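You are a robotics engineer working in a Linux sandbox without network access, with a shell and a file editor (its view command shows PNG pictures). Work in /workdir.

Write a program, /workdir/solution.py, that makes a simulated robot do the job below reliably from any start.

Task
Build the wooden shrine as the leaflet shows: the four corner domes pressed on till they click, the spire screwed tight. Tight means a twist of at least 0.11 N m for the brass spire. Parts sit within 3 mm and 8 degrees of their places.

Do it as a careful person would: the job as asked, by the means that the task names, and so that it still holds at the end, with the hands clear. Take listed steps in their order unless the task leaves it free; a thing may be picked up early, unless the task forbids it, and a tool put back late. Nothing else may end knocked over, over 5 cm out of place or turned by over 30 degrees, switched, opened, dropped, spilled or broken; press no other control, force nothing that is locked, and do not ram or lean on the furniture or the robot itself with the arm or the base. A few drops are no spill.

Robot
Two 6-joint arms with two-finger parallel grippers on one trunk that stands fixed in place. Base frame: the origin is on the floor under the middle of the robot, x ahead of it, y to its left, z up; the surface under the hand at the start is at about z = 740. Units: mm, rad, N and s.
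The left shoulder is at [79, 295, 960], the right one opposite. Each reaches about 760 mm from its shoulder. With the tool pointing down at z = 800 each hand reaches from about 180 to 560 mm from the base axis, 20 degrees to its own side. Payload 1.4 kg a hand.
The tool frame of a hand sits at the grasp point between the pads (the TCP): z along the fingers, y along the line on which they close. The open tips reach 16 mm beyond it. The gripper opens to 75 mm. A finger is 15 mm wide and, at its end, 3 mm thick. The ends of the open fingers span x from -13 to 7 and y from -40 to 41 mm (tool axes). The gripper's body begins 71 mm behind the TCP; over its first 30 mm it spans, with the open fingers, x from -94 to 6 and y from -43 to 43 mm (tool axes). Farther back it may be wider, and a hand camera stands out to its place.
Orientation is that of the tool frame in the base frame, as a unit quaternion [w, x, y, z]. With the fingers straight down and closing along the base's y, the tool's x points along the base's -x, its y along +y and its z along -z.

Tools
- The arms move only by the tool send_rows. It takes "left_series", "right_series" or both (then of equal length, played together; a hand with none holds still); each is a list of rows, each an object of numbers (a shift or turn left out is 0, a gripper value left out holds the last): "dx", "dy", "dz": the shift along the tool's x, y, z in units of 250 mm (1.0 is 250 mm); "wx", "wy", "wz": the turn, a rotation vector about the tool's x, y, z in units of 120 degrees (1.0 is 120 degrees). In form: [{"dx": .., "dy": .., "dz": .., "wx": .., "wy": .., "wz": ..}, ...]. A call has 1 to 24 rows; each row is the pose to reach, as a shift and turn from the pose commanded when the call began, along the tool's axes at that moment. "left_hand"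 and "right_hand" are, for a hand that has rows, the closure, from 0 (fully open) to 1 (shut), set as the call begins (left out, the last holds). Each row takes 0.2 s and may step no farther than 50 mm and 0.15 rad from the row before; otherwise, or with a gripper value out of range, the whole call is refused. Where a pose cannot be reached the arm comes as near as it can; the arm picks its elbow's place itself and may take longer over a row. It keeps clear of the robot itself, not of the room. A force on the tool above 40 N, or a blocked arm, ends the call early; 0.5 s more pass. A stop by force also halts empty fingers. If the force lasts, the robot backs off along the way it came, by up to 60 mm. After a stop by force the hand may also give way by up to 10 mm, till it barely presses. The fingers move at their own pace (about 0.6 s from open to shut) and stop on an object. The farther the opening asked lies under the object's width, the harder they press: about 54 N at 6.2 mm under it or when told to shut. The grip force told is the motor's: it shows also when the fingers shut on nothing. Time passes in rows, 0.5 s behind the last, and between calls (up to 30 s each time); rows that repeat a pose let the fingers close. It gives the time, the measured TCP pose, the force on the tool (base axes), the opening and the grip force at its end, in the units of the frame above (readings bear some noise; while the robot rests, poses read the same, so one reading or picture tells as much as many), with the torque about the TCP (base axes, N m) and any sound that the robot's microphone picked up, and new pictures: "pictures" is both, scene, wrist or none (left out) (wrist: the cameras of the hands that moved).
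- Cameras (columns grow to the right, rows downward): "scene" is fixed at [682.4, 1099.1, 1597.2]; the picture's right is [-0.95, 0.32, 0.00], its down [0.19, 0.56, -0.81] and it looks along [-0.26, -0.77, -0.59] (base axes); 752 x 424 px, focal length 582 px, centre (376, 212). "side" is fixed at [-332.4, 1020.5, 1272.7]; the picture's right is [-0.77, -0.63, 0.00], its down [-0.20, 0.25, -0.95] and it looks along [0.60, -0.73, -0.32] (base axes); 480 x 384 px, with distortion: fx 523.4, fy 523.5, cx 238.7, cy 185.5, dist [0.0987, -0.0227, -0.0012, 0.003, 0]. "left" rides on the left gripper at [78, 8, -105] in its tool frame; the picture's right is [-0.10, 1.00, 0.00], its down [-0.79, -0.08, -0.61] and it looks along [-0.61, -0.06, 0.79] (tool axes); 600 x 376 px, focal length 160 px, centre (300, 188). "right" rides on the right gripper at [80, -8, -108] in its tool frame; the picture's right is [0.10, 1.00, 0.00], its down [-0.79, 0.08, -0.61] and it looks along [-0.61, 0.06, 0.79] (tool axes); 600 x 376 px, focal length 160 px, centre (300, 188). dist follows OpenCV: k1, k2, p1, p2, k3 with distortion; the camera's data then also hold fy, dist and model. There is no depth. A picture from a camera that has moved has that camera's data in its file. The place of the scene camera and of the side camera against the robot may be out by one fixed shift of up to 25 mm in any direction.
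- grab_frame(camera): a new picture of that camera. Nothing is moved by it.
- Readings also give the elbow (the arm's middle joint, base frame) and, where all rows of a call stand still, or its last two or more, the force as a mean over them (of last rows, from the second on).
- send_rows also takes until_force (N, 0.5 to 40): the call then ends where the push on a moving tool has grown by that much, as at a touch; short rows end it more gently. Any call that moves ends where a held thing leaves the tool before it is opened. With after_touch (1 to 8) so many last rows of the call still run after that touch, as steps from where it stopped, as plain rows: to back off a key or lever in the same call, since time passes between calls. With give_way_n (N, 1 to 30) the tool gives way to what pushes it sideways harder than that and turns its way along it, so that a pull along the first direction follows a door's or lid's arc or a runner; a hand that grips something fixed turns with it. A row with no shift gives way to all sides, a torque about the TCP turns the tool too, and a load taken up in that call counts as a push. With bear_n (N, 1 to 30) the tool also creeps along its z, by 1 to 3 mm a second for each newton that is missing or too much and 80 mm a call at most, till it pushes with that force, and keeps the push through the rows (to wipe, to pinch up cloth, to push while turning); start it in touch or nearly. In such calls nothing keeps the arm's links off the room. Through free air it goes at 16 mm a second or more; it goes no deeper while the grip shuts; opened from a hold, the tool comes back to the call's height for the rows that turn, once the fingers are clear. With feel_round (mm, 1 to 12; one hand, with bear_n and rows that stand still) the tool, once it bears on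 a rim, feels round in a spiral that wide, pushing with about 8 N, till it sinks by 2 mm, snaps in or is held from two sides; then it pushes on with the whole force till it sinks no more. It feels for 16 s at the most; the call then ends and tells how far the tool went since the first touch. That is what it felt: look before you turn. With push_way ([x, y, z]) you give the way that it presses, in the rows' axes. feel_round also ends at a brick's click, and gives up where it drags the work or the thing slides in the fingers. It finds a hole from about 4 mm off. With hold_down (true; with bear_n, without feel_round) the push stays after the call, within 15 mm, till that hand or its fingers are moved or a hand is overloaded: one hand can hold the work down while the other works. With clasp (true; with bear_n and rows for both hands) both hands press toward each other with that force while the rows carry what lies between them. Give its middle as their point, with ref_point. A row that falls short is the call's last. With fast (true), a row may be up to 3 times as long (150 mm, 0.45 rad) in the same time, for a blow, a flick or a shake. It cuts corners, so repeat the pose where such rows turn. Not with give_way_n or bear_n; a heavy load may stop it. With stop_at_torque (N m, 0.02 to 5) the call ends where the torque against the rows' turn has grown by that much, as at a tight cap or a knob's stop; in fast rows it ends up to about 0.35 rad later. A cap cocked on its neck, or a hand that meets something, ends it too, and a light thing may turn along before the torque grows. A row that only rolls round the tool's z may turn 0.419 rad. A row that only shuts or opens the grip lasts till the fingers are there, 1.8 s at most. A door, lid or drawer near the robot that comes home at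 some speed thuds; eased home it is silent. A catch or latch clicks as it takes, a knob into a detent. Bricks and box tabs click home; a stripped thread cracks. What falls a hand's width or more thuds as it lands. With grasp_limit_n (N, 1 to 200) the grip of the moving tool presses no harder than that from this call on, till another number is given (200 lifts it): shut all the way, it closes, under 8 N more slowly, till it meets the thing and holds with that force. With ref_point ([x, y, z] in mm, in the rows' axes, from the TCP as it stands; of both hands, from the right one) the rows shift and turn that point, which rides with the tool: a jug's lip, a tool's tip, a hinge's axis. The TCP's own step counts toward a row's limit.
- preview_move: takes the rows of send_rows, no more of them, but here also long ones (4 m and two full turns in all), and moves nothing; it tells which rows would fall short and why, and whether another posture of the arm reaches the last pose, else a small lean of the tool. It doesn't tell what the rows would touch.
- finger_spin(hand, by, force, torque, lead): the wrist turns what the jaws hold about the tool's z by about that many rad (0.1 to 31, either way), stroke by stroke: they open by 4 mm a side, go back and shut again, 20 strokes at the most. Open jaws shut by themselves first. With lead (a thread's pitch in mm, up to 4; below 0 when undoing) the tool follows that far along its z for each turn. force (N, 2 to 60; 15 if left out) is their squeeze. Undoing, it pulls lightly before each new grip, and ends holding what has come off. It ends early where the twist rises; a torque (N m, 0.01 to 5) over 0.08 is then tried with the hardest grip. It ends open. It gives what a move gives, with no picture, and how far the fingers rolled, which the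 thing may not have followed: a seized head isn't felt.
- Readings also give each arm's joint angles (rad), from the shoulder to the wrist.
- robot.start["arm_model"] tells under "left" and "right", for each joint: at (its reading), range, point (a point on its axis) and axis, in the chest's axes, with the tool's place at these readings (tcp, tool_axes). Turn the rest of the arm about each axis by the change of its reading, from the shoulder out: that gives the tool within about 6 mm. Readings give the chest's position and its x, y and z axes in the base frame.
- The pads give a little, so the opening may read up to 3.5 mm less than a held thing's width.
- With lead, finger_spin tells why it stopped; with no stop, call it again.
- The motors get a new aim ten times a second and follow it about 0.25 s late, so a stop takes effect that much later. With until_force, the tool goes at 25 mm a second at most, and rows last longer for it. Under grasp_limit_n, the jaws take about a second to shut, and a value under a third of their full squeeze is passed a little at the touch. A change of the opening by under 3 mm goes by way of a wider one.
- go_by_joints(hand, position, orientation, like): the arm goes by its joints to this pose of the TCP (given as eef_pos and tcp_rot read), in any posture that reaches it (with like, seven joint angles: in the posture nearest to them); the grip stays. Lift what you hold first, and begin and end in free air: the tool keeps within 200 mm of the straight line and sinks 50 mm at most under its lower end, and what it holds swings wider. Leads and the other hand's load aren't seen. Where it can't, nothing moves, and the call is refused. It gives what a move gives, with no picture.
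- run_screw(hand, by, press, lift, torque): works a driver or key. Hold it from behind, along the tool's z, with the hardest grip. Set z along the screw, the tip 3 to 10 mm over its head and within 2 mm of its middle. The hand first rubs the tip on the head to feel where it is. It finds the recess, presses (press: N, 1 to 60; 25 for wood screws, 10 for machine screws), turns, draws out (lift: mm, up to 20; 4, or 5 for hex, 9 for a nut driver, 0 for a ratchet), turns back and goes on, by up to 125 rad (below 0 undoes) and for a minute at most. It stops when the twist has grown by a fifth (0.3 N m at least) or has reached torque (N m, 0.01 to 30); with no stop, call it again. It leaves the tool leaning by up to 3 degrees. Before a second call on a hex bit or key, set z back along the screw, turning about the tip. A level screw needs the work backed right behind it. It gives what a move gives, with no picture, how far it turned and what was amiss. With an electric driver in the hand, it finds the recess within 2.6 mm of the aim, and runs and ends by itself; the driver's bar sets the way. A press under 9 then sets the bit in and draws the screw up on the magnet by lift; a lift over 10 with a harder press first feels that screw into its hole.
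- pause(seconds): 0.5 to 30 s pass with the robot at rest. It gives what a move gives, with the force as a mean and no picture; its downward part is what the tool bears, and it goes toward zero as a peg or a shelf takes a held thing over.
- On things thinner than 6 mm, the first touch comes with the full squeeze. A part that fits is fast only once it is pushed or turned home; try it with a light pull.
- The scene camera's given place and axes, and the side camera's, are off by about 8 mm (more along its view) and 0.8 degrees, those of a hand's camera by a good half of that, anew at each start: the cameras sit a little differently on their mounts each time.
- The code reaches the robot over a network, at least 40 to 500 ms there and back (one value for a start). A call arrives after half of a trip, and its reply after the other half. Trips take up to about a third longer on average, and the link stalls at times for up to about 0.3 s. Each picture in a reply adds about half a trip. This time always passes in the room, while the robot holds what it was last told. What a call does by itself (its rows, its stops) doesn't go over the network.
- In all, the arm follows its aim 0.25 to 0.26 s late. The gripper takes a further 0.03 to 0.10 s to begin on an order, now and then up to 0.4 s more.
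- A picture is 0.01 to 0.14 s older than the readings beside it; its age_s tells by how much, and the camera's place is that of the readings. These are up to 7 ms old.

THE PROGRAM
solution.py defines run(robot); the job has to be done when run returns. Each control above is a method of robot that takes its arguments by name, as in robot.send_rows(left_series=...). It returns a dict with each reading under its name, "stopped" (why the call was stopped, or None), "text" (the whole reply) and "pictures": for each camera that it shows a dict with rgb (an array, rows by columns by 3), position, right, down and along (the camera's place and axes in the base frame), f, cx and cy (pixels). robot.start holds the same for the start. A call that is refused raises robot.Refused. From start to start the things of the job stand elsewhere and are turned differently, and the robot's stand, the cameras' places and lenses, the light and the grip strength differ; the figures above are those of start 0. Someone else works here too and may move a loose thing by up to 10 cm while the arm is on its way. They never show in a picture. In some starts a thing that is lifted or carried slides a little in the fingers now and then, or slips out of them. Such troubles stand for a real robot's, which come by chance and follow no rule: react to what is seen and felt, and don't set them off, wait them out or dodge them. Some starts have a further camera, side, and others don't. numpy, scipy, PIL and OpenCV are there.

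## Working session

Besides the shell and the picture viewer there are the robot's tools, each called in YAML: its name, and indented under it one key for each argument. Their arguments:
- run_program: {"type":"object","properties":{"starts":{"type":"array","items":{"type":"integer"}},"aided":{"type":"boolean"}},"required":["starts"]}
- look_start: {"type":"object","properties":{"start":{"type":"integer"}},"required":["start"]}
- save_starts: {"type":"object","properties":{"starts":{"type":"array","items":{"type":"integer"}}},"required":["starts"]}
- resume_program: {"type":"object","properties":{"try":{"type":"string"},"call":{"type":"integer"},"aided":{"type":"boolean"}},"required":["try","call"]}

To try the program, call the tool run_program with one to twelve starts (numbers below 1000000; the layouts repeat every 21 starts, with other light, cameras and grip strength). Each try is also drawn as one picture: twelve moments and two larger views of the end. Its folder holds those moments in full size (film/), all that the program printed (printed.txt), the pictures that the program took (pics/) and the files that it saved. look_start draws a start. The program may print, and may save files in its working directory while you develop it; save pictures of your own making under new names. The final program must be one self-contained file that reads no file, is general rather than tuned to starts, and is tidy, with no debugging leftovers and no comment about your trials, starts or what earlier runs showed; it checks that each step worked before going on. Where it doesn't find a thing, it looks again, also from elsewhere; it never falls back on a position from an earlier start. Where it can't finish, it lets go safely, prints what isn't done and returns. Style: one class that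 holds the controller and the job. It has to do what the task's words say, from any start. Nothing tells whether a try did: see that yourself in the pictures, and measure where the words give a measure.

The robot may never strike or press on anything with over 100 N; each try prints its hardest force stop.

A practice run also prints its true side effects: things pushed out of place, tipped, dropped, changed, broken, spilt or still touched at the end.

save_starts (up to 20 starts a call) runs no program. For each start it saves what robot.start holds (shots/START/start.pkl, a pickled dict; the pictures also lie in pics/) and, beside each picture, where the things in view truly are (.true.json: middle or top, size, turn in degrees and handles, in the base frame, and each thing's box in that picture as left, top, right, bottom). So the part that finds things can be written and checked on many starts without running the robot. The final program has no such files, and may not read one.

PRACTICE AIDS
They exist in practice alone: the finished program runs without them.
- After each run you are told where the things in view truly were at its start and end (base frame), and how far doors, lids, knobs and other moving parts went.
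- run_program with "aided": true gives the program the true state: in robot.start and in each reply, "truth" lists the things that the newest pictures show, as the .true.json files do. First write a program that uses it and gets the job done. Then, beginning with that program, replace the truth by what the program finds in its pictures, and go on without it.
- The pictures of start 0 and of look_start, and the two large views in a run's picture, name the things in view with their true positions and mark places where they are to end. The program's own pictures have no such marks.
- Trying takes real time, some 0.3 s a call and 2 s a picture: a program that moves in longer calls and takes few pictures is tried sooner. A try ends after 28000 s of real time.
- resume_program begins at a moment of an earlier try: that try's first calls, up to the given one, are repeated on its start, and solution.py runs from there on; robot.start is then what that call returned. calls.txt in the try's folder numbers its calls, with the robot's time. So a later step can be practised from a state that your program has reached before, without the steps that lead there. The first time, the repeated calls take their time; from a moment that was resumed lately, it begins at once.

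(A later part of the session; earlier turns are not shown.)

```bash
cd /workdir/dev; cat src/c_vision.py src/d_core.py
```

```text
# Pictures. A view holds a picture, its colour maps, the camera's pose and the bodies known to be in it.

def picture_pose(picture):
    axes = np.transpose([picture[key] for key in ('right', 'down', 'along')])
    return pose(picture['position'], Rotation.from_matrix(axes).as_rotvec())


def project(view, spots):
    return spots[..., :2] / np.maximum(spots[..., 2:], 1) * view.focal + view.centre


def sight_lines(view, pixels):
    return unit(np.c_[(pixels - view.centre) / view.focal, np.ones(len(pixels))]) @ view.camera[:3, :3].T


def sample(image, pixels, mode=cv2.INTER_LINEAR):
    return cv2.remap(image, pixels.astype(np.float32), None, mode).astype(np.float32)


def colour_maps(rgb, ground):
    """How much each pixel looks like each material, given the colour of the bare table."""
    logs = np.log(cv2.GaussianBlur(rgb * (ground.mean() / ground).astype(np.float32), (0, 0), 0.7) + 5)
    red, yellow = logs[..., 0] - logs[..., 1], logs[..., 1] - logs[..., 2]
    hue = np.degrees(np.arctan2(yellow, red))
    coloured = np.maximum(ramp(red, 0.06, 0.18), ramp(yellow, 0.18, 0.4))
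    cushion = ramp(red, 0.6, 0.9) * ramp(hue, 15, 5)
    maps = {DARK: coloured * ramp(hue, 56, 40) * (1 - cushion), LIGHT: coloured * ramp(hue, 26, 40) * ramp(hue, 74, 64),
            BRASS: coloured * ramp(hue, 58, 68), RED: cushion, PAPER: ramp(yellow, -0.03, -0.12) * (1 - coloured)}
    return {material: (255 * share).astype(np.uint8) for material, share in maps.items()}


def sharpness(rgb):
    """By how much the picture's strongest edges are steeper than they are after a set blur."""
    grey = rgb.mean(2, dtype=np.float32)
    fine, coarse = (cv2.dilate(np.hypot(*np.gradient(cv2.GaussianBlur(grey, (0, 0), blur))), None) for blur in (0.3, 2))
    return np.median((fine / (coarse + 1e-3))[coarse >= np.percentile(coarse[::3, ::3], 98)])


def outline(view, body, place, skip=None):
    """The edge samples of a body that show in a view, with their outward normals in the picture."""
    edges, relative = body.edges, inverse(view.camera) @ place
    spots = moved(relative, edges.point)
    pixels, sight = project(view, spots), unit(spots) @ relative[:3, :3]
    first, second = (sight * edges.first).sum(1), (sight * edges.second).sum(1)
    crease = (edges.material == LIGHT) & (first < 0) & (second < 0)
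    keep = np.where(edges.material == HOLE, first < -0.2, (first * second < 0) | crease) & (spots[:, 2] > 20)
    keep &= (np.abs(pixels - view.centre) < view.centre - 5).all(1)
    spots, pixels, material, crease = spots[keep], pixels[keep], edges.material[keep], crease[keep]
    hole, depth = material == HOLE, norm(spots)
    normals = np.cross(sight[keep], edges.run[keep])
    normals *= np.sign((normals * (edges.second[keep] + edges.first[keep] * ~hole[:, None])).sum(1))[:, None]
    normals = unit((normals @ relative[:3, :3].T)[:, :2])
    lengths = norm(project(view, spots + edges.run[keep] @ relative[:3, :3].T) - pixels)
    rays = sight_lines(view, np.concatenate([pixels + normals * offset for offset in (0.1, 1.5, -1.5)]))
    own = cast([(body, place)], view.camera[:3, 3], rays)
    other = cast([pair for index, pair in view.bodies.items() if index != skip], view.camera[:3, 3], rays)
    behind = np.where(own[0] < other[0], own[1], other[1]).reshape(3, -1)[1]
    own, other = own[0].reshape(3, -1) - depth, other[0].reshape(3, -1) - depth
    keep = np.where(hole | crease, own[0] > -2, (own[0] > 1) & (own[1] > 0)) & (other.min(0) > -6) & (other[0] > -1)
    alike, mirrors = (behind == material) | crease, (material == BRASS) & np.isin(behind, (DARK, LIGHT, RED))
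    weight = np.minimum(lengths, 3) * np.where(alike, 0.3, 1)
    return record(spot=spots[keep], pixel=pixels[keep], normal=normals[keep], material=material[keep], relative=relative,
                  alike=alike[keep], mirrors=mirrors[keep], weight=weight[keep], crease=crease[keep])


def likeness(view, edges, pixels):
    """For a row of pixels per edge sample, how much they look like that sample's material."""
    result = np.zeros(pixels.shape[:2], np.float32)
    for material in set(edges.material) - {HOLE}:
        result[edges.material == material] = sample(view.maps[material], pixels[edges.material == material]) / 255
    return result


def edge_hits(view, edges, reach):
    """Offsets and strengths of the brightness steps that lie across each edge sample."""
    offsets = np.arange(-np.ceil(reach) - 2.5, np.ceil(reach) + 2.6, 0.5)
    pixels = edges.pixel[:, None] + offsets[:, None] * edges.normal[:, None]
    along, image = edges.normal[:, None, ::-1] * [0.7, -0.7], view.rgb.astype(np.float32)
    profile = sum(sample(image, pixels + side * along, cv2.INTER_CUBIC) for side in (-1, 0, 1)) / 3
    steps, hole = profile[:, 2:] - profile[:, :-2], (edges.material == HOLE)[:, None]
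    steps = np.where(hole, np.maximum(steps.sum(2), 0) / 1.7, norm(steps))
    before, peak, after = steps[:, 3:-5], steps[:, 4:-4], steps[:, 5:-3]
    colour = likeness(view, edges, pixels)
    inside, outside = np.maximum(colour[:, :-10], colour[:, 2:-8]), colour[:, 9:-1]
    fitting = np.where(hole, 1, np.where(edges.alike[:, None], inside, ramp(inside - outside * 0.75, 0, 0.5)))
    fitting = np.maximum(fitting, 0.7 * edges.mirrors[:, None])
    plain = (profile[:, 5:-5].mean(2) * 0.05 + 1.2) * view.sharpness
    strength = np.tanh(peak / plain) ** 2 * fitting * (peak >= before) * (peak > after)
    shift = 0.25 * (before - after) / np.minimum(before - 2 * peak + after, -1e-6)
    return offsets[5:-5] + np.clip(shift, -0.25, 0.25), strength


def fit(views, body, start, spread, skip=None):
    """Moves a body from its expected pose, within a covariance, till its outline meets the pictures' edges.

    The score is the share of the outline that is met, the size its length in pixels; a wider search needs a
    higher score. A seventh unknown takes up the little by which all edges show too far out or in.
    """
    prior = np.eye(7) / 0.25 ** 2
    prior[:6, :6] = inverse(spread)
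    state, reach = np.zeros(7), None
    while True:
        place = start @ pose(state[:3], state[3:6])
        seen = [(view, outline(view, body, place, skip)) for view in views]
        seen = [(view, edges) for view, edges in seen if len(edges.weight) > 3]
        if not seen:
            return record(place=start, score=0, size=0)
        rows = []
        for view, edges in seen:
            push = np.c_[edges.normal, -(edges.normal * edges.spot[:, :2]).sum(1) / edges.spot[:, 2]]
            push = push * view.focal / edges.spot[:, 2:] @ edges.relative[:3, :3]
            rows.append(np.c_[push, np.cross(moved(inverse(edges.relative), edges.spot), push), np.ones(len(push))])
        rows, length = np.concatenate(rows), np.concatenate([edges.weight for _, edges in seen])
        if reach is None:
            reach = searched = np.clip(2.5 * np.sqrt((rows[:, :6] @ spread * rows[:, :6]).sum(1).max()), 2.5, 20)
        offsets, strength = map(np.concatenate, zip(*[edge_hits(view, edges, reach) for view, edges in seen]))
        step, each = np.r_[np.zeros(6), state[6]], np.arange(len(rows))
        state[6] = 0
        for blur in np.geomspace(reach * 0.8, max(reach * 0.2, 0.8), 6):
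            match = strength / (1 + ((offsets - (rows @ step)[:, None]) / blur) ** 2) ** 2
            best = match.argmax(1)
            weighted = rows.T * match[each, best] * length / blur ** 2 * 2
            information = weighted @ rows
            step = np.linalg.solve(information + prior, weighted @ offsets[each, best] - prior @ state)
        state += step
        if reach <= 2.5:
            break
        reach = max(reach / 2.2, 2.5)
    length = length * np.concatenate([1 - 0.9 * edges.crease for _, edges in seen])
    met = (strength * np.exp(-(offsets - (rows @ step)[:, None]) ** 2)).max(1)
    information = information[:6, :6] - np.outer(information[6, :6], information[6, :6]) / (information + prior)[6, 6]
    return record(place=start @ pose(state[:3], state[3:6]), change=state[:6], information=information,
                  score=met @ length / length.sum(), size=length.sum(), surprise=state @ prior @ state,
                  needed=0.4 + 0.25 * ramp(searched, 3, 15))


def sweep(views, body, place, reach, skip=None):
    """Slides a body over a grid and gives the pose at which its outline best parts its colour from the rest."""
    line = np.linspace(-reach, reach, 21)
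    shifts = np.array(list(product(line, line, [0])))
    total, size = np.zeros(len(shifts)), 20
    for view in views:
        edges = outline(view, body, place, skip)
        if len(edges.weight):
            pixels = project(view, edges.spot[:, None] + shifts @ view.camera[:3, :3])
            across = (edges.normal * (1 + 0.06 * reach * view.focal / edges.spot[:, 2:]))[:, None]
            weight = edges.weight * (edges.material != HOLE)
            total += weight @ (likeness(view, edges, pixels - across) - likeness(view, edges, pixels + across))
            size += weight.sum()
    return total.max() / size, pose(shifts[total.argmax()]) @ place


def spread_about(frame, shift, spin):
    """The covariance of a pose that is unsure by so many mm and degrees along the axes of a frame."""
    carry = adjoint(frame) * np.r_[np.broadcast_to(shift, 3), np.broadcast_to(spin, 3) * DEG]
    return carry @ carry.T


def level_spread(body, place, shift, spin):
    """The same about the body's middle, with the room's axes."""
    return spread_about(inverse(place) @ pose(moved(place, body.middle)), shift, spin)


def open_sight(view, height, skip=None):
    """A mask of the pixels through which a level plane is seen past all known bodies."""
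    mask = np.full(view.rgb.shape[:2], 255, np.uint8)
    for index, (body, place) in view.bodies.items():
        relative = inverse(view.camera) @ place
        for hull in body.hulls if index != skip else ():
            spots = moved(relative, hull)
            if spots[:, 2].max() > 20 and moved(place, hull)[:, 2].max() > height:
                ring = cv2.convexHull(np.clip(project(view, spots), -2e4, 2e4).round().astype(np.int32))
                cv2.fillConvexPoly(mask, ring, 0)
    return cv2.erode(mask, np.ones((5, 5), np.uint8))


def stains(views, materials, height, size, area, skip=None):
    """Places on a level plane where most views show a patch of these materials that no known body explains."""
    cell = size / 5
    grid = np.stack(np.meshgrid(*[np.arange(low, high, cell) for low, high in area.T], [height], indexing='ij'), -1)
    colour, weight = 0, 1e-3
    for view in views:
        spots = moved(inverse(view.camera), grid[:, :, 0])
        pixels = project(view, spots)
        share = sample(open_sight(view, height - 12, skip), pixels) / 255 * ramp(norm(spots), 650, 200)
        colour = colour + share * np.max([sample(view.maps[m], pixels) for m in materials], 0) / 255
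        weight = weight + share
    colour = colour / (weight + 0.1)
    response = cv2.GaussianBlur(colour, (0, 0), 1.5) - cv2.GaussianBlur(colour, (0, 0), 6)
    peaks = np.argwhere((response == cv2.dilate(response, np.ones((7, 7), np.uint8))) & (response > 0.12))
    return [grid[i, j, 0] for i, j in sorted(peaks, key=lambda peak: -response[tuple(peak)])]


# What the filter holds for an arm: each link's misplacement, the joints' sag and play, and the camera's mount.
LINK_ERRORS, SAG, BACKLASH, PLAY, MOUNT = slice(0, 36), slice(36, 42), slice(42, 48), slice(48, 54), slice(54, 60)
PLAY_SPREAD = np.array([0.12, 0.035, 0.035, 0.05, 0.05, 0.05]) * DEG
ARM_SPREAD = np.concatenate(
    [np.r_[10, 4, 4, DEG, DEG, DEG]]
    + [np.r_[1.2, 1.2, 1.2, (0.25 + axis * offset) * DEG] for axis, offset in zip(AXES[1:], (1, 1, 3, 3, 3))]
    + [np.array([0.01, 0.05, 0.05, 0.5, 0.8, 0.8]) * DEG, np.full(6, 0.08 * DEG), PLAY_SPREAD,
       np.r_[4, 4, 9, np.full(3, 0.45 * DEG)]])
ROW_KEYS, ROW_UNITS = ('dx', 'dy', 'dz', 'wx', 'wy', 'wz'), np.repeat([250, 120 * DEG], 3)
TRAIL = np.array([0.14, 0.3, 0.22, 0.18, 0.24, 0.2]) * DEG
STIFFNESS = np.array([80, 80, 80, 11, 11, 11]) * 1000.0
TUCKED = np.array([0, -0.15, -0.05, -0.15, 0, 0])
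STANDOFF = pose(-50 * Z)
JAW_ROOM = 12
ROOF_WEIGHT = 1.5
LEG_COST = 5


class ShrineBuilder:
    """The controller and the job. A step that goes wrong raises RuntimeError and is taken up again."""

    def __init__(self, robot):
        self.robot = robot
        self.things = []
        self.views = []
        self.sounds = []
        self.random = np.random.default_rng(0)
        self.arms = [self.new_arm('left', 1, 0), self.new_arm('right', -1, len(ARM_SPREAD))]
        self.plinth, self.board, self.leaflet = (self.new_thing(sort) for sort in (PLINTH, BOARD, LEAFLET))
        self.parts = [self.new_thing(step[0]) for step in STEPS]
        self.roof = next(part for part in self.parts if part.kind is ROOF)
        self.steps = [record(kind=sort, base=self.roof if base is ROOF else self.plinth, goal=goal, depth=depth,
                             rise=depth + (22 if sort in TIERS else 10), part=None, done=False)
                      for sort, base, goal, depth, _ in STEPS]
        self.covariance = np.diag(np.r_[ARM_SPREAD, ARM_SPREAD, np.ones(6 * len(self.things))] ** 2)
        self.unknown_height = 190
        self.read(robot.start)
        for arm in self.arms:
            arm.aim = arm.reading
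            arm.mount = inverse(arm.reading) @ picture_pose(robot.start['pictures'][arm.name])

    @staticmethod
    def new_arm(name, side, index):
        return record(name=name, side=side, index=index, shoulder=pose((60, 300 * side, 960)), held=None,
                      errors=np.zeros(len(ARM_SPREAD)), settled=np.zeros(6), trim=np.zeros(6), ground=None)

    def new_thing(self, sort):
        thing = record(index=2 * len(ARM_SPREAD) + 6 * len(self.things), kind=sort, parent=None, local=None,
                       failures=0, last_seen=None)
        self.things.append(thing)
        return thing

    # Where things are.

    def chain(self, arm, angles):
        """The true pose of the tool at these joint readings, and how it hangs on the filter's state."""
        torques = gravity_torques(angles)
        leaning = np.tanh(torques / 0.05)
        angles = angles + arm.errors[SAG] * torques + arm.errors[BACKLASH] * leaning + arm.errors[PLAY]
        errors = arm.errors[LINK_ERRORS].reshape(6, 6)
        frame, links = arm.shoulder, []
        for link, joint in zip(pose(LINKS + errors[:, :3], errors[:, 3:]), pose(spin=AXES * angles[:, None])):
            links.append(adjoint(frame @ link))
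            frame = frame @ link @ joint
        joints = np.transpose([link[:, 3:] @ axis for link, axis in zip(links, AXES)])
        slopes = np.zeros((6, len(self.covariance)))
        slopes[:, arm.index:arm.index + PLAY.stop] = np.hstack(links + [joints * torques, joints * leaning, joints])
        return frame @ FLANGE, slopes

    def tool(self, arm):
        return self.chain(arm, arm.angles)[0]

    def camera(self, arm, angles):
< truncated lines 269-346 >
...ound.surprise < 30 else -0.02)):
                self.doubt(thing, leeway)
                found, spread = other, spread + leeway
        if found.score > max(needed, found.needed):
            change = twist(inverse(place) @ found.place)
            left = inverse(inverse(spread) + found.information) + np.diag(np.repeat([1, 1e-5], 3)) * (0.04 * norm(change)) ** 2
            gain = self.covariance @ slopes.T @ inverse(spread)
            self.covariance -= gain @ (spread - left) @ gain.T
            self.covariance = (self.covariance + self.covariance.T) / 2
            change = gain @ change
            for arm in self.arms:
                arm.errors += change[arm.index:arm.index + len(ARM_SPREAD)]
            for each in self.known():
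                each.local = each.local @ pose(*change[each.index:each.index + 6].reshape(2, 3))
        return found.score

    def follow(self, view, thing):
        """Takes up the new place of a big thing if the view clearly shows that it has been shoved aside."""
        body = thing.kind.shape
        guess = max((sweep([view], body, thing.local @ about(Z, yaw * DEG), 105, thing.index) for yaw in (0, -12, 12)),
                    key=lambda trial: trial[0])[1]
        found = fit([view], body, guess, level_spread(body, guess, (10, 10, 2), (0.7, 0.7, 6)), thing.index)
        if found.score < 0.68 or found.size < 300:
            return None
        self.assume(thing, None, found.place, level_spread(body, found.place, (5, 5, 2), (0.7, 0.7, 2)))
        return self.track(view, thing)

    # Looking.

    def snap(self, arm):
        picture = self.robot.grab_frame(camera=arm.name)['pictures'][arm.name]
        self.note_reading(arm, picture_pose(picture) @ inverse(arm.mount))
        view = self.refresh(record(arm=arm, angles=arm.angles, rgb=np.asarray(picture['rgb']), focal=picture['f'],
                                   centre=np.array([picture['cx'], picture['cy']]) - 0.5,
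                                   hand=solid(RAIL + fingers(arm.opening - 2) + fingers(arm.opening + 4))))
        pixels = np.mgrid[4:view.rgb.shape[1]:12, 4:view.rgb.shape[0]:12].reshape(2, -1).T
        rays, eye = sight_lines(view, pixels), view.camera[:3, 3]
        spots = eye + rays * (eye[2] - TABLE) / np.maximum(-rays[:, 2:], 1e-3)
        bare = np.isinf(cast(view.bodies.values(), eye, rays)[0]) & self.on_table(spots)
        if bare.sum() > 60 or arm.ground is None:
            colours = cv2.blur(view.rgb, (5, 5))[pixels[bare, 1], pixels[bare, 0]] + 1.0
            arm.ground = np.median(colours / colours[:, 1:2], 0)
        view.maps, view.sharpness = colour_maps(view.rgb, arm.ground), sharpness(view.rgb)
        return view

    def look(self, arm, *things):
        """Takes a picture, updates the big things and the given ones, and gives the scores of the latter."""
        view = self.snap(arm)
        scores = {}
        for thing in (self.plinth, self.board, self.roof, *things):
            if thing.local is not None and thing.index not in scores:
                self.doubt(thing, self.leeway(thing) * (0.07 if thing in things else 0.02) ** 2)
                if thing in things or norm(self.middle(thing) - view.camera[:3, 3]) < 520:
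                    score = self.track(view, thing)
                    if thing in (self.plinth, self.roof) and thing.parent is None and (score or 1) < 0.35:
                        score = self.follow(view, thing) or score
                    scores[thing.index] = score
        self.views = self.views[-45:] + [self.refresh(view)]
        return [scores[thing.index] for thing in things]

    def on_table(self, spots, margin=0):
        if self.board.local is None:
            return (np.abs(spots[..., :2] - [500, -50]) < [250, 480]).all(-1)
        spots = moved(inverse(self.board.local), spots)[..., :2]
        return ((spots > TABLE_REACH[0] + margin) & (spots < TABLE_REACH[1] - margin)).all(-1)

    def beyond_board(self, spots):
        return (np.abs(moved(inverse(self.board.local), spots)[..., :2]) - BOARD_HALF).max(-1)

    # Moving.

    @staticmethod
    def note_reading(arm, reading):
        arm.reading = reading
        arm.angles = joint_angles(inverse(arm.shoulder) @ reading)

    def read(self, reply):
        for arm in self.arms:
            spin = Rotation.from_quat(np.roll(reply[arm.name + '_tcp_rot'], -1)).as_rotvec()
            self.note_reading(arm, pose(reply[arm.name + '_eef_pos'], spin))
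            arm.opening = reply[arm.name + '_opening']
            arm.torque = np.array(reply[arm.name + '_torque'])
        self.sounds += [line for line in reply['text'].splitlines() if line.startswith('heard')]

    def send(self, arm, aims, opening=None, **options):
        """Sends the arm through poses given as it reads them."""
        if opening is not None:
            options[arm.name + '_hand'] = float(np.clip(1 - opening / 75, 0, 1))
        for start in range(0, len(aims), 24):
            chunk = aims[start:start + 24]
            rows = [dict(zip(ROW_KEYS, (twist(inverse(arm.aim) @ aim) / ROW_UNITS).tolist())) for aim in chunk]
            try:
                reply = self.robot.send_rows(**{arm.name + '_series': rows}, **options)
            except self.robot.Refused as refusal:
                raise RuntimeError(f'a move was refused: {refusal}') from refusal
            self.read(reply)
            arm.aim = arm.reading if reply['stopped'] else chunk[-1]
            if reply['stopped']:
                raise RuntimeError(reply['stopped'])
        return reply

    def grip(self, arm, opening, force=200):
        self.send(arm, [arm.aim] * 2, opening, grasp_limit_n=force)

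    def readings_for(self, arm, tool):
        """The pose that the arm reads when its tool truly is at the given one."""
        reading = arm.shoulder @ link_frames(self.angles_for(arm, tool))[-1]
        for _ in range(3):
            reading = reading @ inverse(self.chain(arm, joint_angles(inverse(arm.shoulder) @ reading))[0]) @ tool
        return reading

    def guide(self, arm, tools, point, force):
        """Leads the tool through true poses while a point on it bears down with a force.

        Each joint's aim runs ahead by its friction, and by what the joint gives under the force.
        """
        angles = joint_angles(inverse(arm.shoulder) @ self.readings_for(arm, tools[-1]) @ inverse(tools[-1]) @ tools)
        frames = link_frames(angles[-1])
        push = Z * (force - ROOF_WEIGHT * (arm.held is self.roof))
        torques = [frame[:3, :3] @ axis @ np.cross(push, moved(frames[-1], point) - frame[:3, 3])
                   for frame, axis in zip(frames, AXES)]
        leads = [np.zeros(6)]
        for stride in np.diff(angles, axis=0, prepend=[arm.angles]):
            leads.append(np.clip(leads[-1] + 1.5 * stride, -TRAIL, TRAIL))
        self.send(arm, arm.shoulder @ link_frames(angles + leads[1:] + arm.trim + torques / STIFFNESS)[-1])
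        return angles[-1] - arm.angles

    def glide(self, arm, tool, point=PAD, force=0, pace=12):
        """Goes straight to a pose by so many mm a row, and gives by how much the joints fall short."""
        start = self.tool(arm)
        way = twist(inverse(start) @ tool)
        count = int(max(norm(way[:3]) / pace, norm(way[3:]) / 0.08)) + 1
        shares = np.arange(1, count + 1)[:, None] / count
        return self.guide(arm, start @ pose(way[:3] * shares, way[3:] * shares), point, force)

    def steer(self, arm, tool, point=PAD, within=1.5, tries=3):
        """Goes to a pose through free air, and trims the joints' aims till a point on the tool is where it should be."""
        for _ in range(tries):
            miss = twist(pose(-point) @ inverse(self.tool(arm)) @ tool @ pose(point))
            if norm(tool[:3, :3] @ miss[:3] * [1, 1, 0.6]) < within and norm(miss[3:]) < 0.7 * within * DEG:
                break
            arm.trim = arm.trim + 0.6 * self.glide(arm, tool, point)

    @staticmethod
    def rough_model(arm):
        """The shoulder's true pose and the offsets of the joints, which is all that planning needs."""
        errors = arm.errors[LINK_ERRORS].reshape(6, 6)
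        return arm.shoulder @ pose(errors[0, :3], errors[0, 3:]), np.r_[0, (errors[1:, 3:] * AXES[1:]).sum(1)]

    def angles_for(self, arm, tools):
        shoulder, offsets = self.rough_model(arm)
        return joint_angles(inverse(shoulder) @ tools) - offsets

    def arm_blocks(self, arm, angles, opening):
        """The blocks that the arm and its load fill, for each of some postures."""
        shoulder, offsets = self.rough_model(arm)
        frames = [shoulder @ frame for frame in link_frames(angles + offsets)]
        jaws = corners(fingers(0))
        apart = np.multiply.outer(np.broadcast_to(opening, len(angles)), Y / 2)
        blocks = [moved(frames[2], FOREARM), moved(frames[3], WRIST), moved(frames[6], corners(PALM)),
                  moved(frames[6] @ pose(apart), jaws[:2]), moved(frames[6] @ pose(-apart), jaws[2:])]
        if arm.held:
            blocks.append(moved(frames[6] @ arm.held.local, arm.held.kind.blocks))
        return np.concatenate(blocks, 1)

    def obstacles(self, *skipped):
        blocks = [BENCH] + [moved(self.place(thing), thing.kind.blocks) for thing in self.known()
                            if thing not in skipped and thing.parent not in self.arms]
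        blocks.append(UNSEEN_ROOM if self.leaflet.local is None else moved(self.board.local, ROOM))
        if self.unknown_height:
            blocks.append(corners(box(GROUND, 0, TABLE + self.unknown_height, 400, 900, 600)))
        return np.concatenate(blocks)

    def route(self, arm, goal, opening):
        """Postures that lead to the goal with room to spare, by way of raised or drawn-in ones if need be."""
        other = self.arms[arm is self.arms[0]]
        blocks = np.concatenate([self.obstacles(), self.arm_blocks(other, other.angles[None], other.opening)[0]])
        ends = np.array([arm.angles, goal])
        bodies = self.arm_blocks(arm, ends, opening)
        room = gaps(bodies, blocks, 40)
        checked = {}

        def free(a, b):
            key = a.tobytes() + b.tobytes()
            if key not in checked:
                path = self.arm_blocks(arm, np.linspace(a, b, int(np.abs(b - a).max() / 0.03) + 2), opening)
                away = [norm(path - body).max((1, 2)) for body in bodies]
                need = np.min([gap - 0.3 * abs(gap) - 1 + 0.12 * way for gap, way in zip(room, away)], 0)
                checked[key] = (gaps(path, blocks, 25) >= np.minimum(need, 22)).all()
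            return checked[key]

        def stops(angles, extra):
            tucked = np.r_[angles[0], TUCKED[1:5], angles[5]]
            raised = joint_angles(pose(np.outer([30, 70, 120, 180], Z)) @ link_frames(angles)[-1])
            options = [angles, *raised[joint_room(raised) > 0.05]]
            options += [start + (tucked - start) * share for start in options[::2] for share in (0.2, 0.5, 1, 1.3)]
            options += [angles - lift * np.eye(6)[1] for lift in (0.15, 0.35)]
            return options + list(angles + self.random.normal([0, -0.2, 0, 0, 0, 0], 0.15, (extra, 6)))

        for extra in (0, 40):
            paths = [np.array([ends[0], a, b, ends[1]]) for a, b in product(*[stops(end, extra) for end in ends])]
            for path in sorted(paths, key=lambda path: norm(np.diff(path, axis=0) * [2, 2, 2, 1, 1, 1]).sum()):
                if joint_room(path[1:]).min() > -0.01 and free(*path[:2]) and free(*path[2:]) and free(*path[1:3]):
                    return path
        raise RuntimeError('no free way for the arm')

    def swing(self, arm, goal, opening=None):
        path = self.route(arm, goal, max(arm.opening, opening or 0))
        if norm(arm.aim[:3, 3] - arm.reading[:3, 3]) < 25:
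            path[0] = joint_angles(inverse(arm.shoulder) @ arm.aim)
        fine = np.concatenate([np.linspace(a, b, 200) for a, b in zip(path, path[1:])])
        tools = link_frames(fine)[-1]
        ways = inverse(tools[:-1]) @ tools[1:]
        rows = np.maximum(norm(ways[:, :3, 3]) / 45, Rotation.from_matrix(ways[:, :3, :3]).magnitude() / 0.135)
        rows /= np.minimum(0.3 + 0.6 * np.minimum(np.cumsum(rows), rows.sum() - np.cumsum(rows)), 1)
        clock = np.r_[0, np.cumsum(rows)]
        ticks = np.linspace(0, clock[-1], int(clock[-1]) + 2)[1:]
        angles = np.transpose([np.interp(ticks, clock, joint) for joint in fine.T])
        arm.trim = np.zeros(6)
        self.send(arm, arm.shoulder @ link_frames(angles)[-1], opening)

    def park(self, arm):
        rest = TUCKED + [0.3 * arm.side, 0, 0, 0, 0, 0]
        if norm(arm.angles - rest) > 0.1:
            self.swing(arm, rest)

    def within_reach(self, arm, tool):
        """The pose itself, or else the same with the least lean about the pads that the arm can reach."""
        pad = moved(tool, PAD)
        axis = unit(np.cross(pad - arm.shoulder[:3, 3], Z))
        tools = pose(pad, np.outer(np.arange(20) * DEG, axis)) @ pose(-pad) @ tool
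        return tools[np.minimum(joint_room(self.angles_for(arm, tools)), 0.05).argmax()]

    def travel(self, arm, tool, opening=None):
        self.park(self.arms[arm is self.arms[0]])
        self.swing(arm, joint_angles(inverse(arm.shoulder) @ self.readings_for(arm, self.within_reach(arm, tool))), opening)

    def face(self, point, distance, way, thing=None, only=None, roll=None):
        """Brings a free hand's camera to where it sees a point, as nearly from the given way as it can."""
        sight = np.array([-0.17, 0, 0.985])
        yaws, leans, reaches = np.array(list(product(range(-180, 180, 15), range(-10, 80, 10), (1, 1.2, 1.5, 2)))).T
        turns = pose(point, np.outer(yaws * DEG, Z)) @ about(Y, -leans * DEG) @ DOWN
        bodies = [(each.kind.shape, self.place(each)) for each in self.known() if each is not thing]
        back = -turns[:, :3, :3] @ sight
        hidden = sum(np.isfinite(cast(bodies, point + shift, back)[0]) for shift in 10 * np.array([X, Y, -X, -Y]))
        options = []
        for arm in [only] if only else [arm for arm in self.arms if not arm.held]:
            tools = turns @ pose(-arm.mount[:3, 3] - np.outer(reaches * distance, sight))
            angles = self.angles_for(arm, tools)
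            costs = 3 * norm(back - unit(np.asarray(way))) + 3 * reaches + 0.7 * hidden + 0.25 * norm(angles - arm.angles)
            costs += 0 if roll is None else 2 * np.abs(angles[:, 5] - roll)
            best = np.argsort(costs)
            best = best[joint_room(angles[best]) > 0.1][:200]
            if len(best):
                clear = gaps(self.arm_blocks(arm, angles[best], 75), self.obstacles(), 30) > 20
                options += [(costs[i], arm, tools[i]) for i in best[clear][:1]]
        if not options:
            raise RuntimeError('no place to look from')
        _, arm, tool = min(options, key=lambda option: option[0])
        self.travel(arm, tool, 75)
        return arm
```

```bash
cd /workdir/dev; sed -n 72,160p src/d_core.py
```

```text
    def tool(self, arm):
        return self.chain(arm, arm.angles)[0]

    def camera(self, arm, angles):
        place, slopes = self.chain(arm, angles)
        place = place @ arm.mount @ pose(*arm.errors[MOUNT].reshape(2, 3))
        slopes[:, arm.index:][:, MOUNT] = adjoint(place)
        return place, slopes

    def locate(self, thing):
        if thing is None:
            return np.eye(4), np.zeros((6, len(self.covariance)))
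        if thing in self.arms:
            return self.chain(thing, thing.angles)
        place, slopes = self.locate(thing.parent)
        place = place @ thing.local
        slopes[:, thing.index:thing.index + 6] = adjoint(place)
        return place, slopes

    def place(self, thing):
        return self.locate(thing)[0]

    def middle(self, thing):
        return moved(self.place(thing), thing.kind.shape.middle)

    def known(self):
        return [thing for thing in self.things if thing.local is not None]

    def assume(self, thing, parent, local, spread):
        """Starts the estimate of a thing afresh, as a pose on a hand, on another thing or in the room."""
        own = slice(thing.index, thing.index + 6)
        thing.parent, thing.local = parent, local
        self.covariance[own] = self.covariance[:, own] = 0
        self.covariance[own, own] = spread

    def doubt(self, thing, spread):
        own = slice(thing.index, thing.index + 6)
        self.covariance[own, own] += spread

    def leeway(self, thing):
        """The ways in which a thing may have moved unseen: by sliding in the fingers, by a nudge, or in its socket."""
        if thing.parent in self.arms:
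            rock = 3 if thing.kind.symmetry == ROUND else 0.7
            return spread_about(inverse(thing.local) @ pose(PAD), (4, 0.4, 4), (rock, 6, rock))
        if thing in (self.plinth, self.board, self.roof):
            return level_spread(thing.kind.shape, self.place(thing), (5, 5, 0.5), (0.4, 0.4, 2.5))
        return spread_about(np.eye(4), 3.5, 5) if thing.parent is None else spread_about(np.eye(4), (0.6, 0.6, 2), 1.2)

    def settle(self, arm, angles):
        """The joints' play is forgotten as the arm moves."""
        keep = np.exp(-norm(angles - arm.settled) / np.array([0.03, 0.15, 0.15, 0.15, 0.15, 0.15]))
        own = np.arange(arm.index + PLAY.start, arm.index + PLAY.stop)
        arm.settled = angles
        arm.errors[PLAY] *= keep
        self.covariance[own] *= keep[:, None]
        self.covariance[:, own] *= keep
        self.covariance[own, own] += (1 - keep ** 2) * PLAY_SPREAD ** 2

    def refresh(self, view):
        """Brings a view's camera pose and bodies up to what is known now."""
        self.settle(view.arm, view.angles)
        view.camera = self.camera(view.arm, view.angles)[0]
        view.bodies = {thing.index: (thing.kind.shape, self.place(thing)) for thing in self.known()}
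        view.bodies[view.arm.index] = (view.hand, self.chain(view.arm, view.angles)[0])
        return view

    def track(self, view, thing, guess=None, needed=0):
        """Fits a thing in a view and feeds the filter. Gives the fit's score, or None if too little of it shows."""
        self.refresh(view)
        body = thing.kind.shape
        place, slopes = self.locate(thing)
        slopes = adjoint(inverse(place)) @ (slopes - self.camera(view.arm, view.angles)[1])
        distance = norm(moved(place, body.middle) - view.camera[:3, 3])
        spread = slopes @ self.covariance @ slopes.T + spread_about(pose(body.middle), distance / 900, 0.12)
        start = place if guess is None else guess
        found = fit([view], body, start, spread, thing.index)
        if found.size < 25:
            return None
        if found.score < 0.6 or found.surprise > 20:
            leeway = self.leeway(thing)
            other = fit([view], body, start, spread + leeway, thing.index)
            if other.size > 25 and other.score > max(other.needed, found.score + (0.12 if found.surprise < 30 else -0.02)):
                self.doubt(thing, leeway)
                found, spread = other, spread + leeway
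        if found.score > max(needed, found.needed):
            change = twist(inverse(place) @ found.place)
            left = inverse(inverse(spread) + found.information) + np.diag(np.repeat([1, 1e-5], 3)) * (0.04 * norm(change)) ** 2
            gain = self.covariance @ slopes.T @ inverse(spread)
            self.covariance -= gain @ (spread - left) @ gain.T
```

```bash
cd /workdir/dev; cat src/e_find.py src/f_plan.py
```

```text
    # Finding things.

    def floor(self, point):
        return TABLE + BOARD_HEIGHT * (self.board.local is None or self.beyond_board(point) < 0)

    def resting(self, sort, place):
        """The flat way of lying or standing that is nearest to a pose."""
        rest = max((rest @ about(Z, step * 15 * DEG) for rest in sort.rests
                    for step in range(0, ROUND, 1 if sort.symmetry == ROUND else 6 if sort.symmetry == 4 else 12)),
                   key=lambda rest: rest[2, :3] @ place[2, :3])
        middle = moved(place, sort.shape.middle)
        level = pose(middle, np.cross(place[:3, :3] @ rest[2, :3], Z)) @ pose(-middle) @ place
        return pose(Z * (self.floor(middle) - moved(level, sort.blocks)[..., 2].min())) @ level

    def on_edge(self, sort, place):
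        beyond = self.beyond_board(moved(place, sort.shape.points))
        return beyond.min() < 3 and beyond.max() > -3

    def identify(self, views, sort, point, reach, spreads, skip=None):
        """Tries all ways in which a part can rest near a point, and gives the best fit."""
        guesses = []
        for rest in sort.rests:
            period = 360 // sort.symmetry if abs(rest[2, 2]) > 0.9 else 360
            yaws = range(-18, 19, 6) if sort in (STOCKED_RACKS, LEAFLET) else range(0, period, 15)
            trials = [sweep(views[:3], sort.shape, pose(point, Z * yaw * DEG) @ rest, reach, skip) for yaw in yaws]
            if sort.symmetry == ROUND:
                trials = [trial for i, trial in enumerate(trials) if trials[i - 1][0] <= trial[0] >= (trials * 2)[i + 1][0]]
            guesses += sorted(trials, key=lambda trial: -trial[0])[:6 if sort in (PLINTH, ROOF) else 2]
        best = record(score=0, size=0)
        for _, place in sorted(guesses, key=lambda guess: -guess[0])[:6]:
            for number, (shift, spin) in enumerate(spreads):
                found = fit(views, sort.shape, place, level_spread(sort.shape, place, shift, spin), skip)
                found.loose, found.views = number > 0, views
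                found.score = (found.score - 0.06 * number) * found.size / (found.size + 15)
                best = max(best, found, key=lambda each: each.score)
        if best.score and len(views) > 1:
            spread = level_spread(sort.shape, best.place, 1.5, 0.4)
            singles = [fit([view], sort.shape, best.place, spread, skip) for view in views]
            best.score = (best.score + 2 * sum(one.score * one.size for one in singles) / (best.size + 15)) / 3
        return best

    def views_of(self, point, views, skip=None):
        """The views that show a point clearly, the nearest first."""
        good = []
        for view in views:
            offset = point - self.refresh(view).camera[:3, 3]
            pixel = project(view, offset @ view.camera[:3, :3])
            if (np.abs(pixel - view.centre) < view.centre - 12).all():
                bodies = [pair for index, pair in view.bodies.items() if index != skip]
                if cast(bodies, view.camera[:3, 3], unit(offset)[None])[0][0] > norm(offset) - 10:
                    good.append((norm(offset), view))
        return [view for _, view in sorted(good, key=lambda pair: pair[0])]

    def table_area(self):
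        spots = moved(self.board.local, [(x, y, 0) for x, y in product(*TABLE_REACH.T)])[:, :2]
        return np.array([spots.min(0), spots.max(0)])

    def register(self, thing, place, views=()):
        """Takes a thing into the filter where it was found. Away from the board's edge, it will lie flat."""
        flat = self.resting(thing.kind, place)
        loose = thing is not self.board and (self.on_edge(thing.kind, place) or place[2, :3] @ flat[2, :3] < 0.98)
        place, shift, tilt = (place, 3, 5) if loose else (place if thing is self.board else flat, 0.3, 0.15)
        self.assume(thing, None, place, level_spread(thing.kind.shape, place, (4, 4, shift), (tilt, tilt, 3)))
        for view in views:
            self.track(view, thing)

    def sight_plinth(self, arm):
        """Searches till one picture shows the plinth whole and beyond doubt."""
        area = np.array([[200, -650], [800, 550]])
        points = [np.array([x, y, TABLE + 40]) for x, y in product((450, 330), (-60, 120, -240))]
        if self.plinth.local is not None:
            points.insert(0, self.middle(self.plinth))
        for number, point in enumerate(points):
            self.face(point, 330, (-0.4, 0.25 * arm.side, 1), self.plinth, arm, 0.4 * (-1) ** number)
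            view = self.snap(arm)
            spots = stains([view], [DARK], TABLE + 40, 150, area, self.plinth.index)[:3]
            for spot in sorted(spots, key=lambda spot: norm(spot - point)):
                found = self.identify([view], PLINTH, spot - 31 * Z, 45, [((8, 8, 12), (3, 3, 6))], self.plinth.index)
                if found.score > 0.78 and found.size > 450:
                    return view, found.place
        raise RuntimeError('the plinth was not found')

    def calibrate(self, arm):
        """Shows the plinth to an arm's camera in several postures."""
        view, place = self.sight_plinth(arm)
        if self.plinth.local is None:
            level = self.resting(PLINTH, place)
            self.assume(self.plinth, None, level, level_spread(PLINTH.shape, level, (60, 60, 3), (1.5, 1.5, 10)))
        self.track(view, self.plinth, place)
        for x, y, roll in ((-0.7, 0.3, 0), (-0.4, 0.6, 0.9), (-0.1, 0.1, 1.4), (-0.5, -0.2, -0.7), (-0.2, 0.3, -1.4)):
            self.face(self.middle(self.plinth), 300, (x, y * arm.side, 1), self.plinth, arm, roll * arm.side)
            view = self.snap(arm)
            guess = sweep([view], PLINTH.shape, self.plinth.local, 30, self.plinth.index)[1]
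            self.track(view, self.plinth, guess, 0.75)
            self.views.append(view)

    def find_big(self, thing, sort, points, reach, spreads, enough):
        best = record(score=enough, place=None)
        for point in points:
            views = self.views_of(point + 25 * Z, self.views, thing.index)[:4]
            best = max(best, self.identify(views, sort, point, reach, spreads, thing.index), key=lambda each: each.score)
            if best.score > enough + 0.15:
                break
        if best.place is None:
            raise RuntimeError(f'the {sort.name} was not found')
        return best

    def find_board(self):
        beside = np.array([490, self.middle(self.plinth)[1] - 260, TABLE])
        for x, way in ((-80, (-0.3, 0.4, 1)), (0, (-0.8, 0, 1)), (60, (-0.5, -0.3, 1))):
            self.look(self.face(beside + x * X, 330, way))
        points = beside + np.outer([0, 110, -110], Y)
        found = self.find_big(self.board, STOCKED_RACKS, points, 80, [((6, 6, 5), (1.5, 1.5, 3))], 0.35)
        middle = moved(found.place, BOARD.shape.middle)
        place = pose((*middle[:2], TABLE), twist(found.place)[3:] * Z) @ BOARD.rests[0]
        for part, step in zip(self.parts, STEPS):
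            if step[4]:
                self.assume(part, self.board, pose(step[4]), spread_about(np.eye(4), 0.5, 1.5))
        self.register(self.board, place, found.views)

    def find_slab(self, thing, materials, height):
        spots = stains([self.refresh(view) for view in self.views], materials, TABLE + height, 140, self.table_area(),
                       thing.index)[:3]
        points = [np.r_[spot[:2], self.floor(spot)] for spot in spots]
        found = self.find_big(thing, thing.kind, points, 40, [((6, 6, 0.5), (0.3, 0.3, 6)), ((6, 6, 4), (3, 3, 6))], 0.4)
        self.register(thing, found.place, found.views)

    def find_leaflet(self):
        points = moved(self.board.local, [(290, -40, 0), (290, 60, 0), (290, -140, 0)])
        found = self.find_big(self.leaflet, LEAFLET, points, 70, [((8, 8, 1), (0.5, 1, 3))], 0.25)
        self.assume(self.leaflet, None, found.place, np.eye(6))

    def scan_table(self):
        for number, y in enumerate(range(-440, 441, 220)):
            for x in (-110, 150)[::(-1) ** number]:
                point = moved(self.board.local, (x, y, 0)) + self.random.normal(0, (15, 15, 0))
                self.look(self.face(point, 280, (-0.15 if x < 0 else -0.3, -0.2 * (-1) ** number, 1)))

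    def close_views(self, spot):
        """Near pictures of a spot from two sides. Those that are lacking are taken."""
        near = [view for view in self.views_of(spot, self.views) if norm(view.camera[:3, 3] - spot) < 215]
        inward = unit((self.arms[int(spot[1] < 0)].shoulder[:3, 3] - spot) * (1, 1, 0))
        for side in (1, -1):
            way = unit(Z + 0.6 * inward + 0.7 * side * np.cross(Z, inward))
            if not any(unit(view.camera[:3, 3] - spot) @ way > 0.9 for view in near):
                self.look(self.face(spot, 160, way))
        return self.views_of(spot, self.views)[:4]

    def find_small(self, materials, size):
        """Looks closely at unexplained patches of these materials till the missing parts are matched to them."""
        missing = [part for part in self.parts if part.local is None and part.kind.material in materials]
        if not missing:
            return
        spreads = [((4, 4, 1), (0.5, 0.5, 8)), ((4, 4, 5), (9, 9, 8))]
        views = [self.refresh(view) for view in self.views]
        sightings = []
        for spot in stains(views, materials, TABLE + 20, size, self.table_area())[:2 * len(missing) + 2]:
            sure = [where for found, where, _ in sightings if found.score > 0.66]
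            if len({tuple(where) for where in sure}) >= len(missing):
                break
            views, point = self.close_views(spot), np.r_[spot[:2], self.floor(spot)]
            for sort in {part.kind.name: part.kind for part in missing}.values():
                sightings.append((self.identify(views, sort, point, size / 2, spreads), spot, sort))
        for found, _, sort in sorted(sightings, key=lambda sighting: -sighting[0].score):
            part = next((part for part in missing if part.kind is sort and part.local is None), None)
            if part and found.score > 0.5:
                middle = moved(found.place, sort.shape.middle)
                if all(norm(self.middle(other) - middle) > 16 for other in self.known()):
                    self.register(part, found.place, found.views)

    def find_parts(self):
        if self.roof.local is None:
            self.find_slab(self.roof, [LIGHT, DARK], 21)
        self.unknown_height = 45
        for materials, size in (([DARK, RED], 45), ([LIGHT], 60), ([BRASS], 25)):
            self.find_small(materials, size)

    def revisit(self, part):
        """Looks from two sides at the place where a part was lost, in case it is still there."""
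        parent, local = part.last_seen
        body, place = part.kind.shape, self.place(parent) @ local
        self.unknown_height = max(self.unknown_height, moved(place, body.points)[:, 2].max() - TABLE)
        for side in (0.7, -0.7):
            self.look(self.face(moved(place, body.middle), 240, (-0.6, side, 1)))
        if np.mean([fit([view], body, self.place(parent) @ local, spread_about(np.eye(4), 1.2, 1.5)).score
                    for view in self.views[-2:]]) > 0.55:
            self.assume(part, parent, local, spread_about(np.eye(4), 1, 1.5))

    def search(self, wanted):
        """Looks for missing parts, first where they were last seen and then all over the table."""
        try:
            lost = [part for part in wanted if part.last_seen is not None]
            for everywhere in [False] * bool(lost) + [True] * 2:
                if all(part.local is not None for part in wanted):
                    break
                self.unknown_height, self.views = 100, []
                if everywhere:
                    self.scan_table()
                for part in [] if everywhere else lost:
                    self.revisit(part)
                self.find_parts()
        finally:
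            self.unknown_height = 0
            for part in wanted:
                part.last_seen = None

    def survey(self):
        for arm in self.arms:
            self.calibrate(arm)
        self.find_board()
        self.find_leaflet()
        self.find_slab(self.plinth, [DARK], 43)
        self.search(self.parts)

    # Planning.

    def reach_costs(self, sort, places, rises):
        """How awkward each hold is for each arm with the part at each place; infinite where it is out of reach."""
        tools = places[:, None] @ sort.holds
        leans = np.arctan2(-tools[..., 2, 0], -tools[..., 2, 2])
        place, hold = np.nonzero((tools[..., 2, 2] < 0.1) & (moved(tools, (102, 0, -98))[..., 2] > TABLE))
        tools, costs = tools[place, hold], np.full((len(places), 2, len(sort.holds)), np.inf)
        stations = tools, pose(np.outer(rises, Z))[place] @ tools
        for number, arm in enumerate(self.arms if len(tools) else ()):
            room = np.min([joint_room(self.angles_for(arm, station)) for station in stations], 0)
            cost = sort.costs[hold] + 0.8 * (leans[place, hold] - 15 * DEG) ** 2 + (0.25 / room) ** 2
            costs[place, number, hold] = np.where(room > 0.06, cost, np.inf)
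        return costs

    def add_crowding(self, costs, part, place, rise):
        """Adds to the costs at one place how near each hold brings the arm to other things."""
        blocks = self.obstacles(part)
        for row, arm in zip(costs, self.arms):
            hold = np.nonzero(np.isfinite(row))[0]
            for lift, back in ((0, 0), (7, 0), (4, 25), (4, 50), (rise, 0)):
                if len(hold):
                    tools = pose(Z * lift) @ place @ part.kind.holds[hold] @ pose(-Z * back)
                    body = self.arm_blocks(arm, self.angles_for(arm, tools), part.kind.widths[hold] + JAW_ROOM)
                    gap = np.minimum(gaps(body[:, :6], blocks, 25) / 2, gaps(body[:, 6:10], blocks, 12.5))
                    row[hold] += np.where(gap > 0.8, (3 / gap) ** 2, np.inf)
                    hold = hold[gap > 0.8]

    def free_places(self, part, count):
        """Random poses in which the part could be set down flat and well clear of other things."""
        sort = part.kind
        spots = self.random.uniform([215, -1, 0], [520, 1, 0], (30 * count, 3))
        spots[:, 1] = spots[:, 1] * 120 + spots[:, 1] ** 3 * 360
        spots[:, 2] = self.floor(spots)
        rests = np.array(sort.rests)[self.random.integers(-2, len(sort.rests), len(spots)).clip(int(sort is PILLAR))]
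        places = pose(spots, np.outer(self.random.uniform(-np.pi, np.pi, len(spots)), Z)) @ rests
        body = moved(places, sort.blocks)
        beyond = self.beyond_board(body)
        good = ((beyond.max((1, 2)) < -6) | (beyond.min((1, 2)) > 8)) & self.on_table(body, 12).all((1, 2))
        blocks = self.obstacles(part)
        blocks = blocks[blocks[..., 2].max(1) > TABLE + BOARD_HEIGHT + 4]
        return places[good][gaps(body[good], blocks, 16) > 15][:count]

    def plan(self, part, target, rise):
        """The first leg of the best way to the target: arm, hold, where the part goes, and whether it is the last."""
        sort = part.kind
        places = np.concatenate([[self.place(part), target], self.free_places(part, 0 if sort in (*PLATES, PLINTH) else 200)])
        rises = np.r_[20, rise, np.full(len(places) - 2, 20)]
        for count in (2, len(places)):
            costs, checked = self.reach_costs(sort, places[:count], rises[:count]), set()
            costs += self.random.uniform(0, part.failures, costs.shape[1:])
            best = by_family(sort, costs).reshape(count, -1)
            legs = np.array([(row + best).min(1) + LEG_COST for row in best])
            while True:
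                totals, before = dijkstra(legs, indices=1, return_predecessors=True)
                way = [0]
                while before[way[-1]] >= 0:
                    way.append(before[way[-1]])
                if checked >= set(way):
                    break
                for stop in set(way) - checked:
                    self.add_crowding(costs[stop], part, places[stop], rises[stop])
                    best[stop] = by_family(sort, costs[stop]).ravel()
                    legs[stop] = legs[:, stop] = (best[stop] + best).min(1) + LEG_COST
                    checked.add(stop)
            if totals[0] < (2 * LEG_COST + 3 if count == 2 else np.inf):
                number, family = divmod((best[0] + best[way[1]]).argmin(), best.shape[1] // 2)
                take, give = (np.where(sort.families == family, costs[stop, number], np.inf).argmin() for stop in way[:2])
                return record(arm=self.arms[number], hold=sort.holds[take], width=sort.widths[take], last=len(way) == 2,
                              place=places[way[1]] @ sort.holds[give] @ inverse(sort.holds[take]), cost=totals[0])
        return None
```

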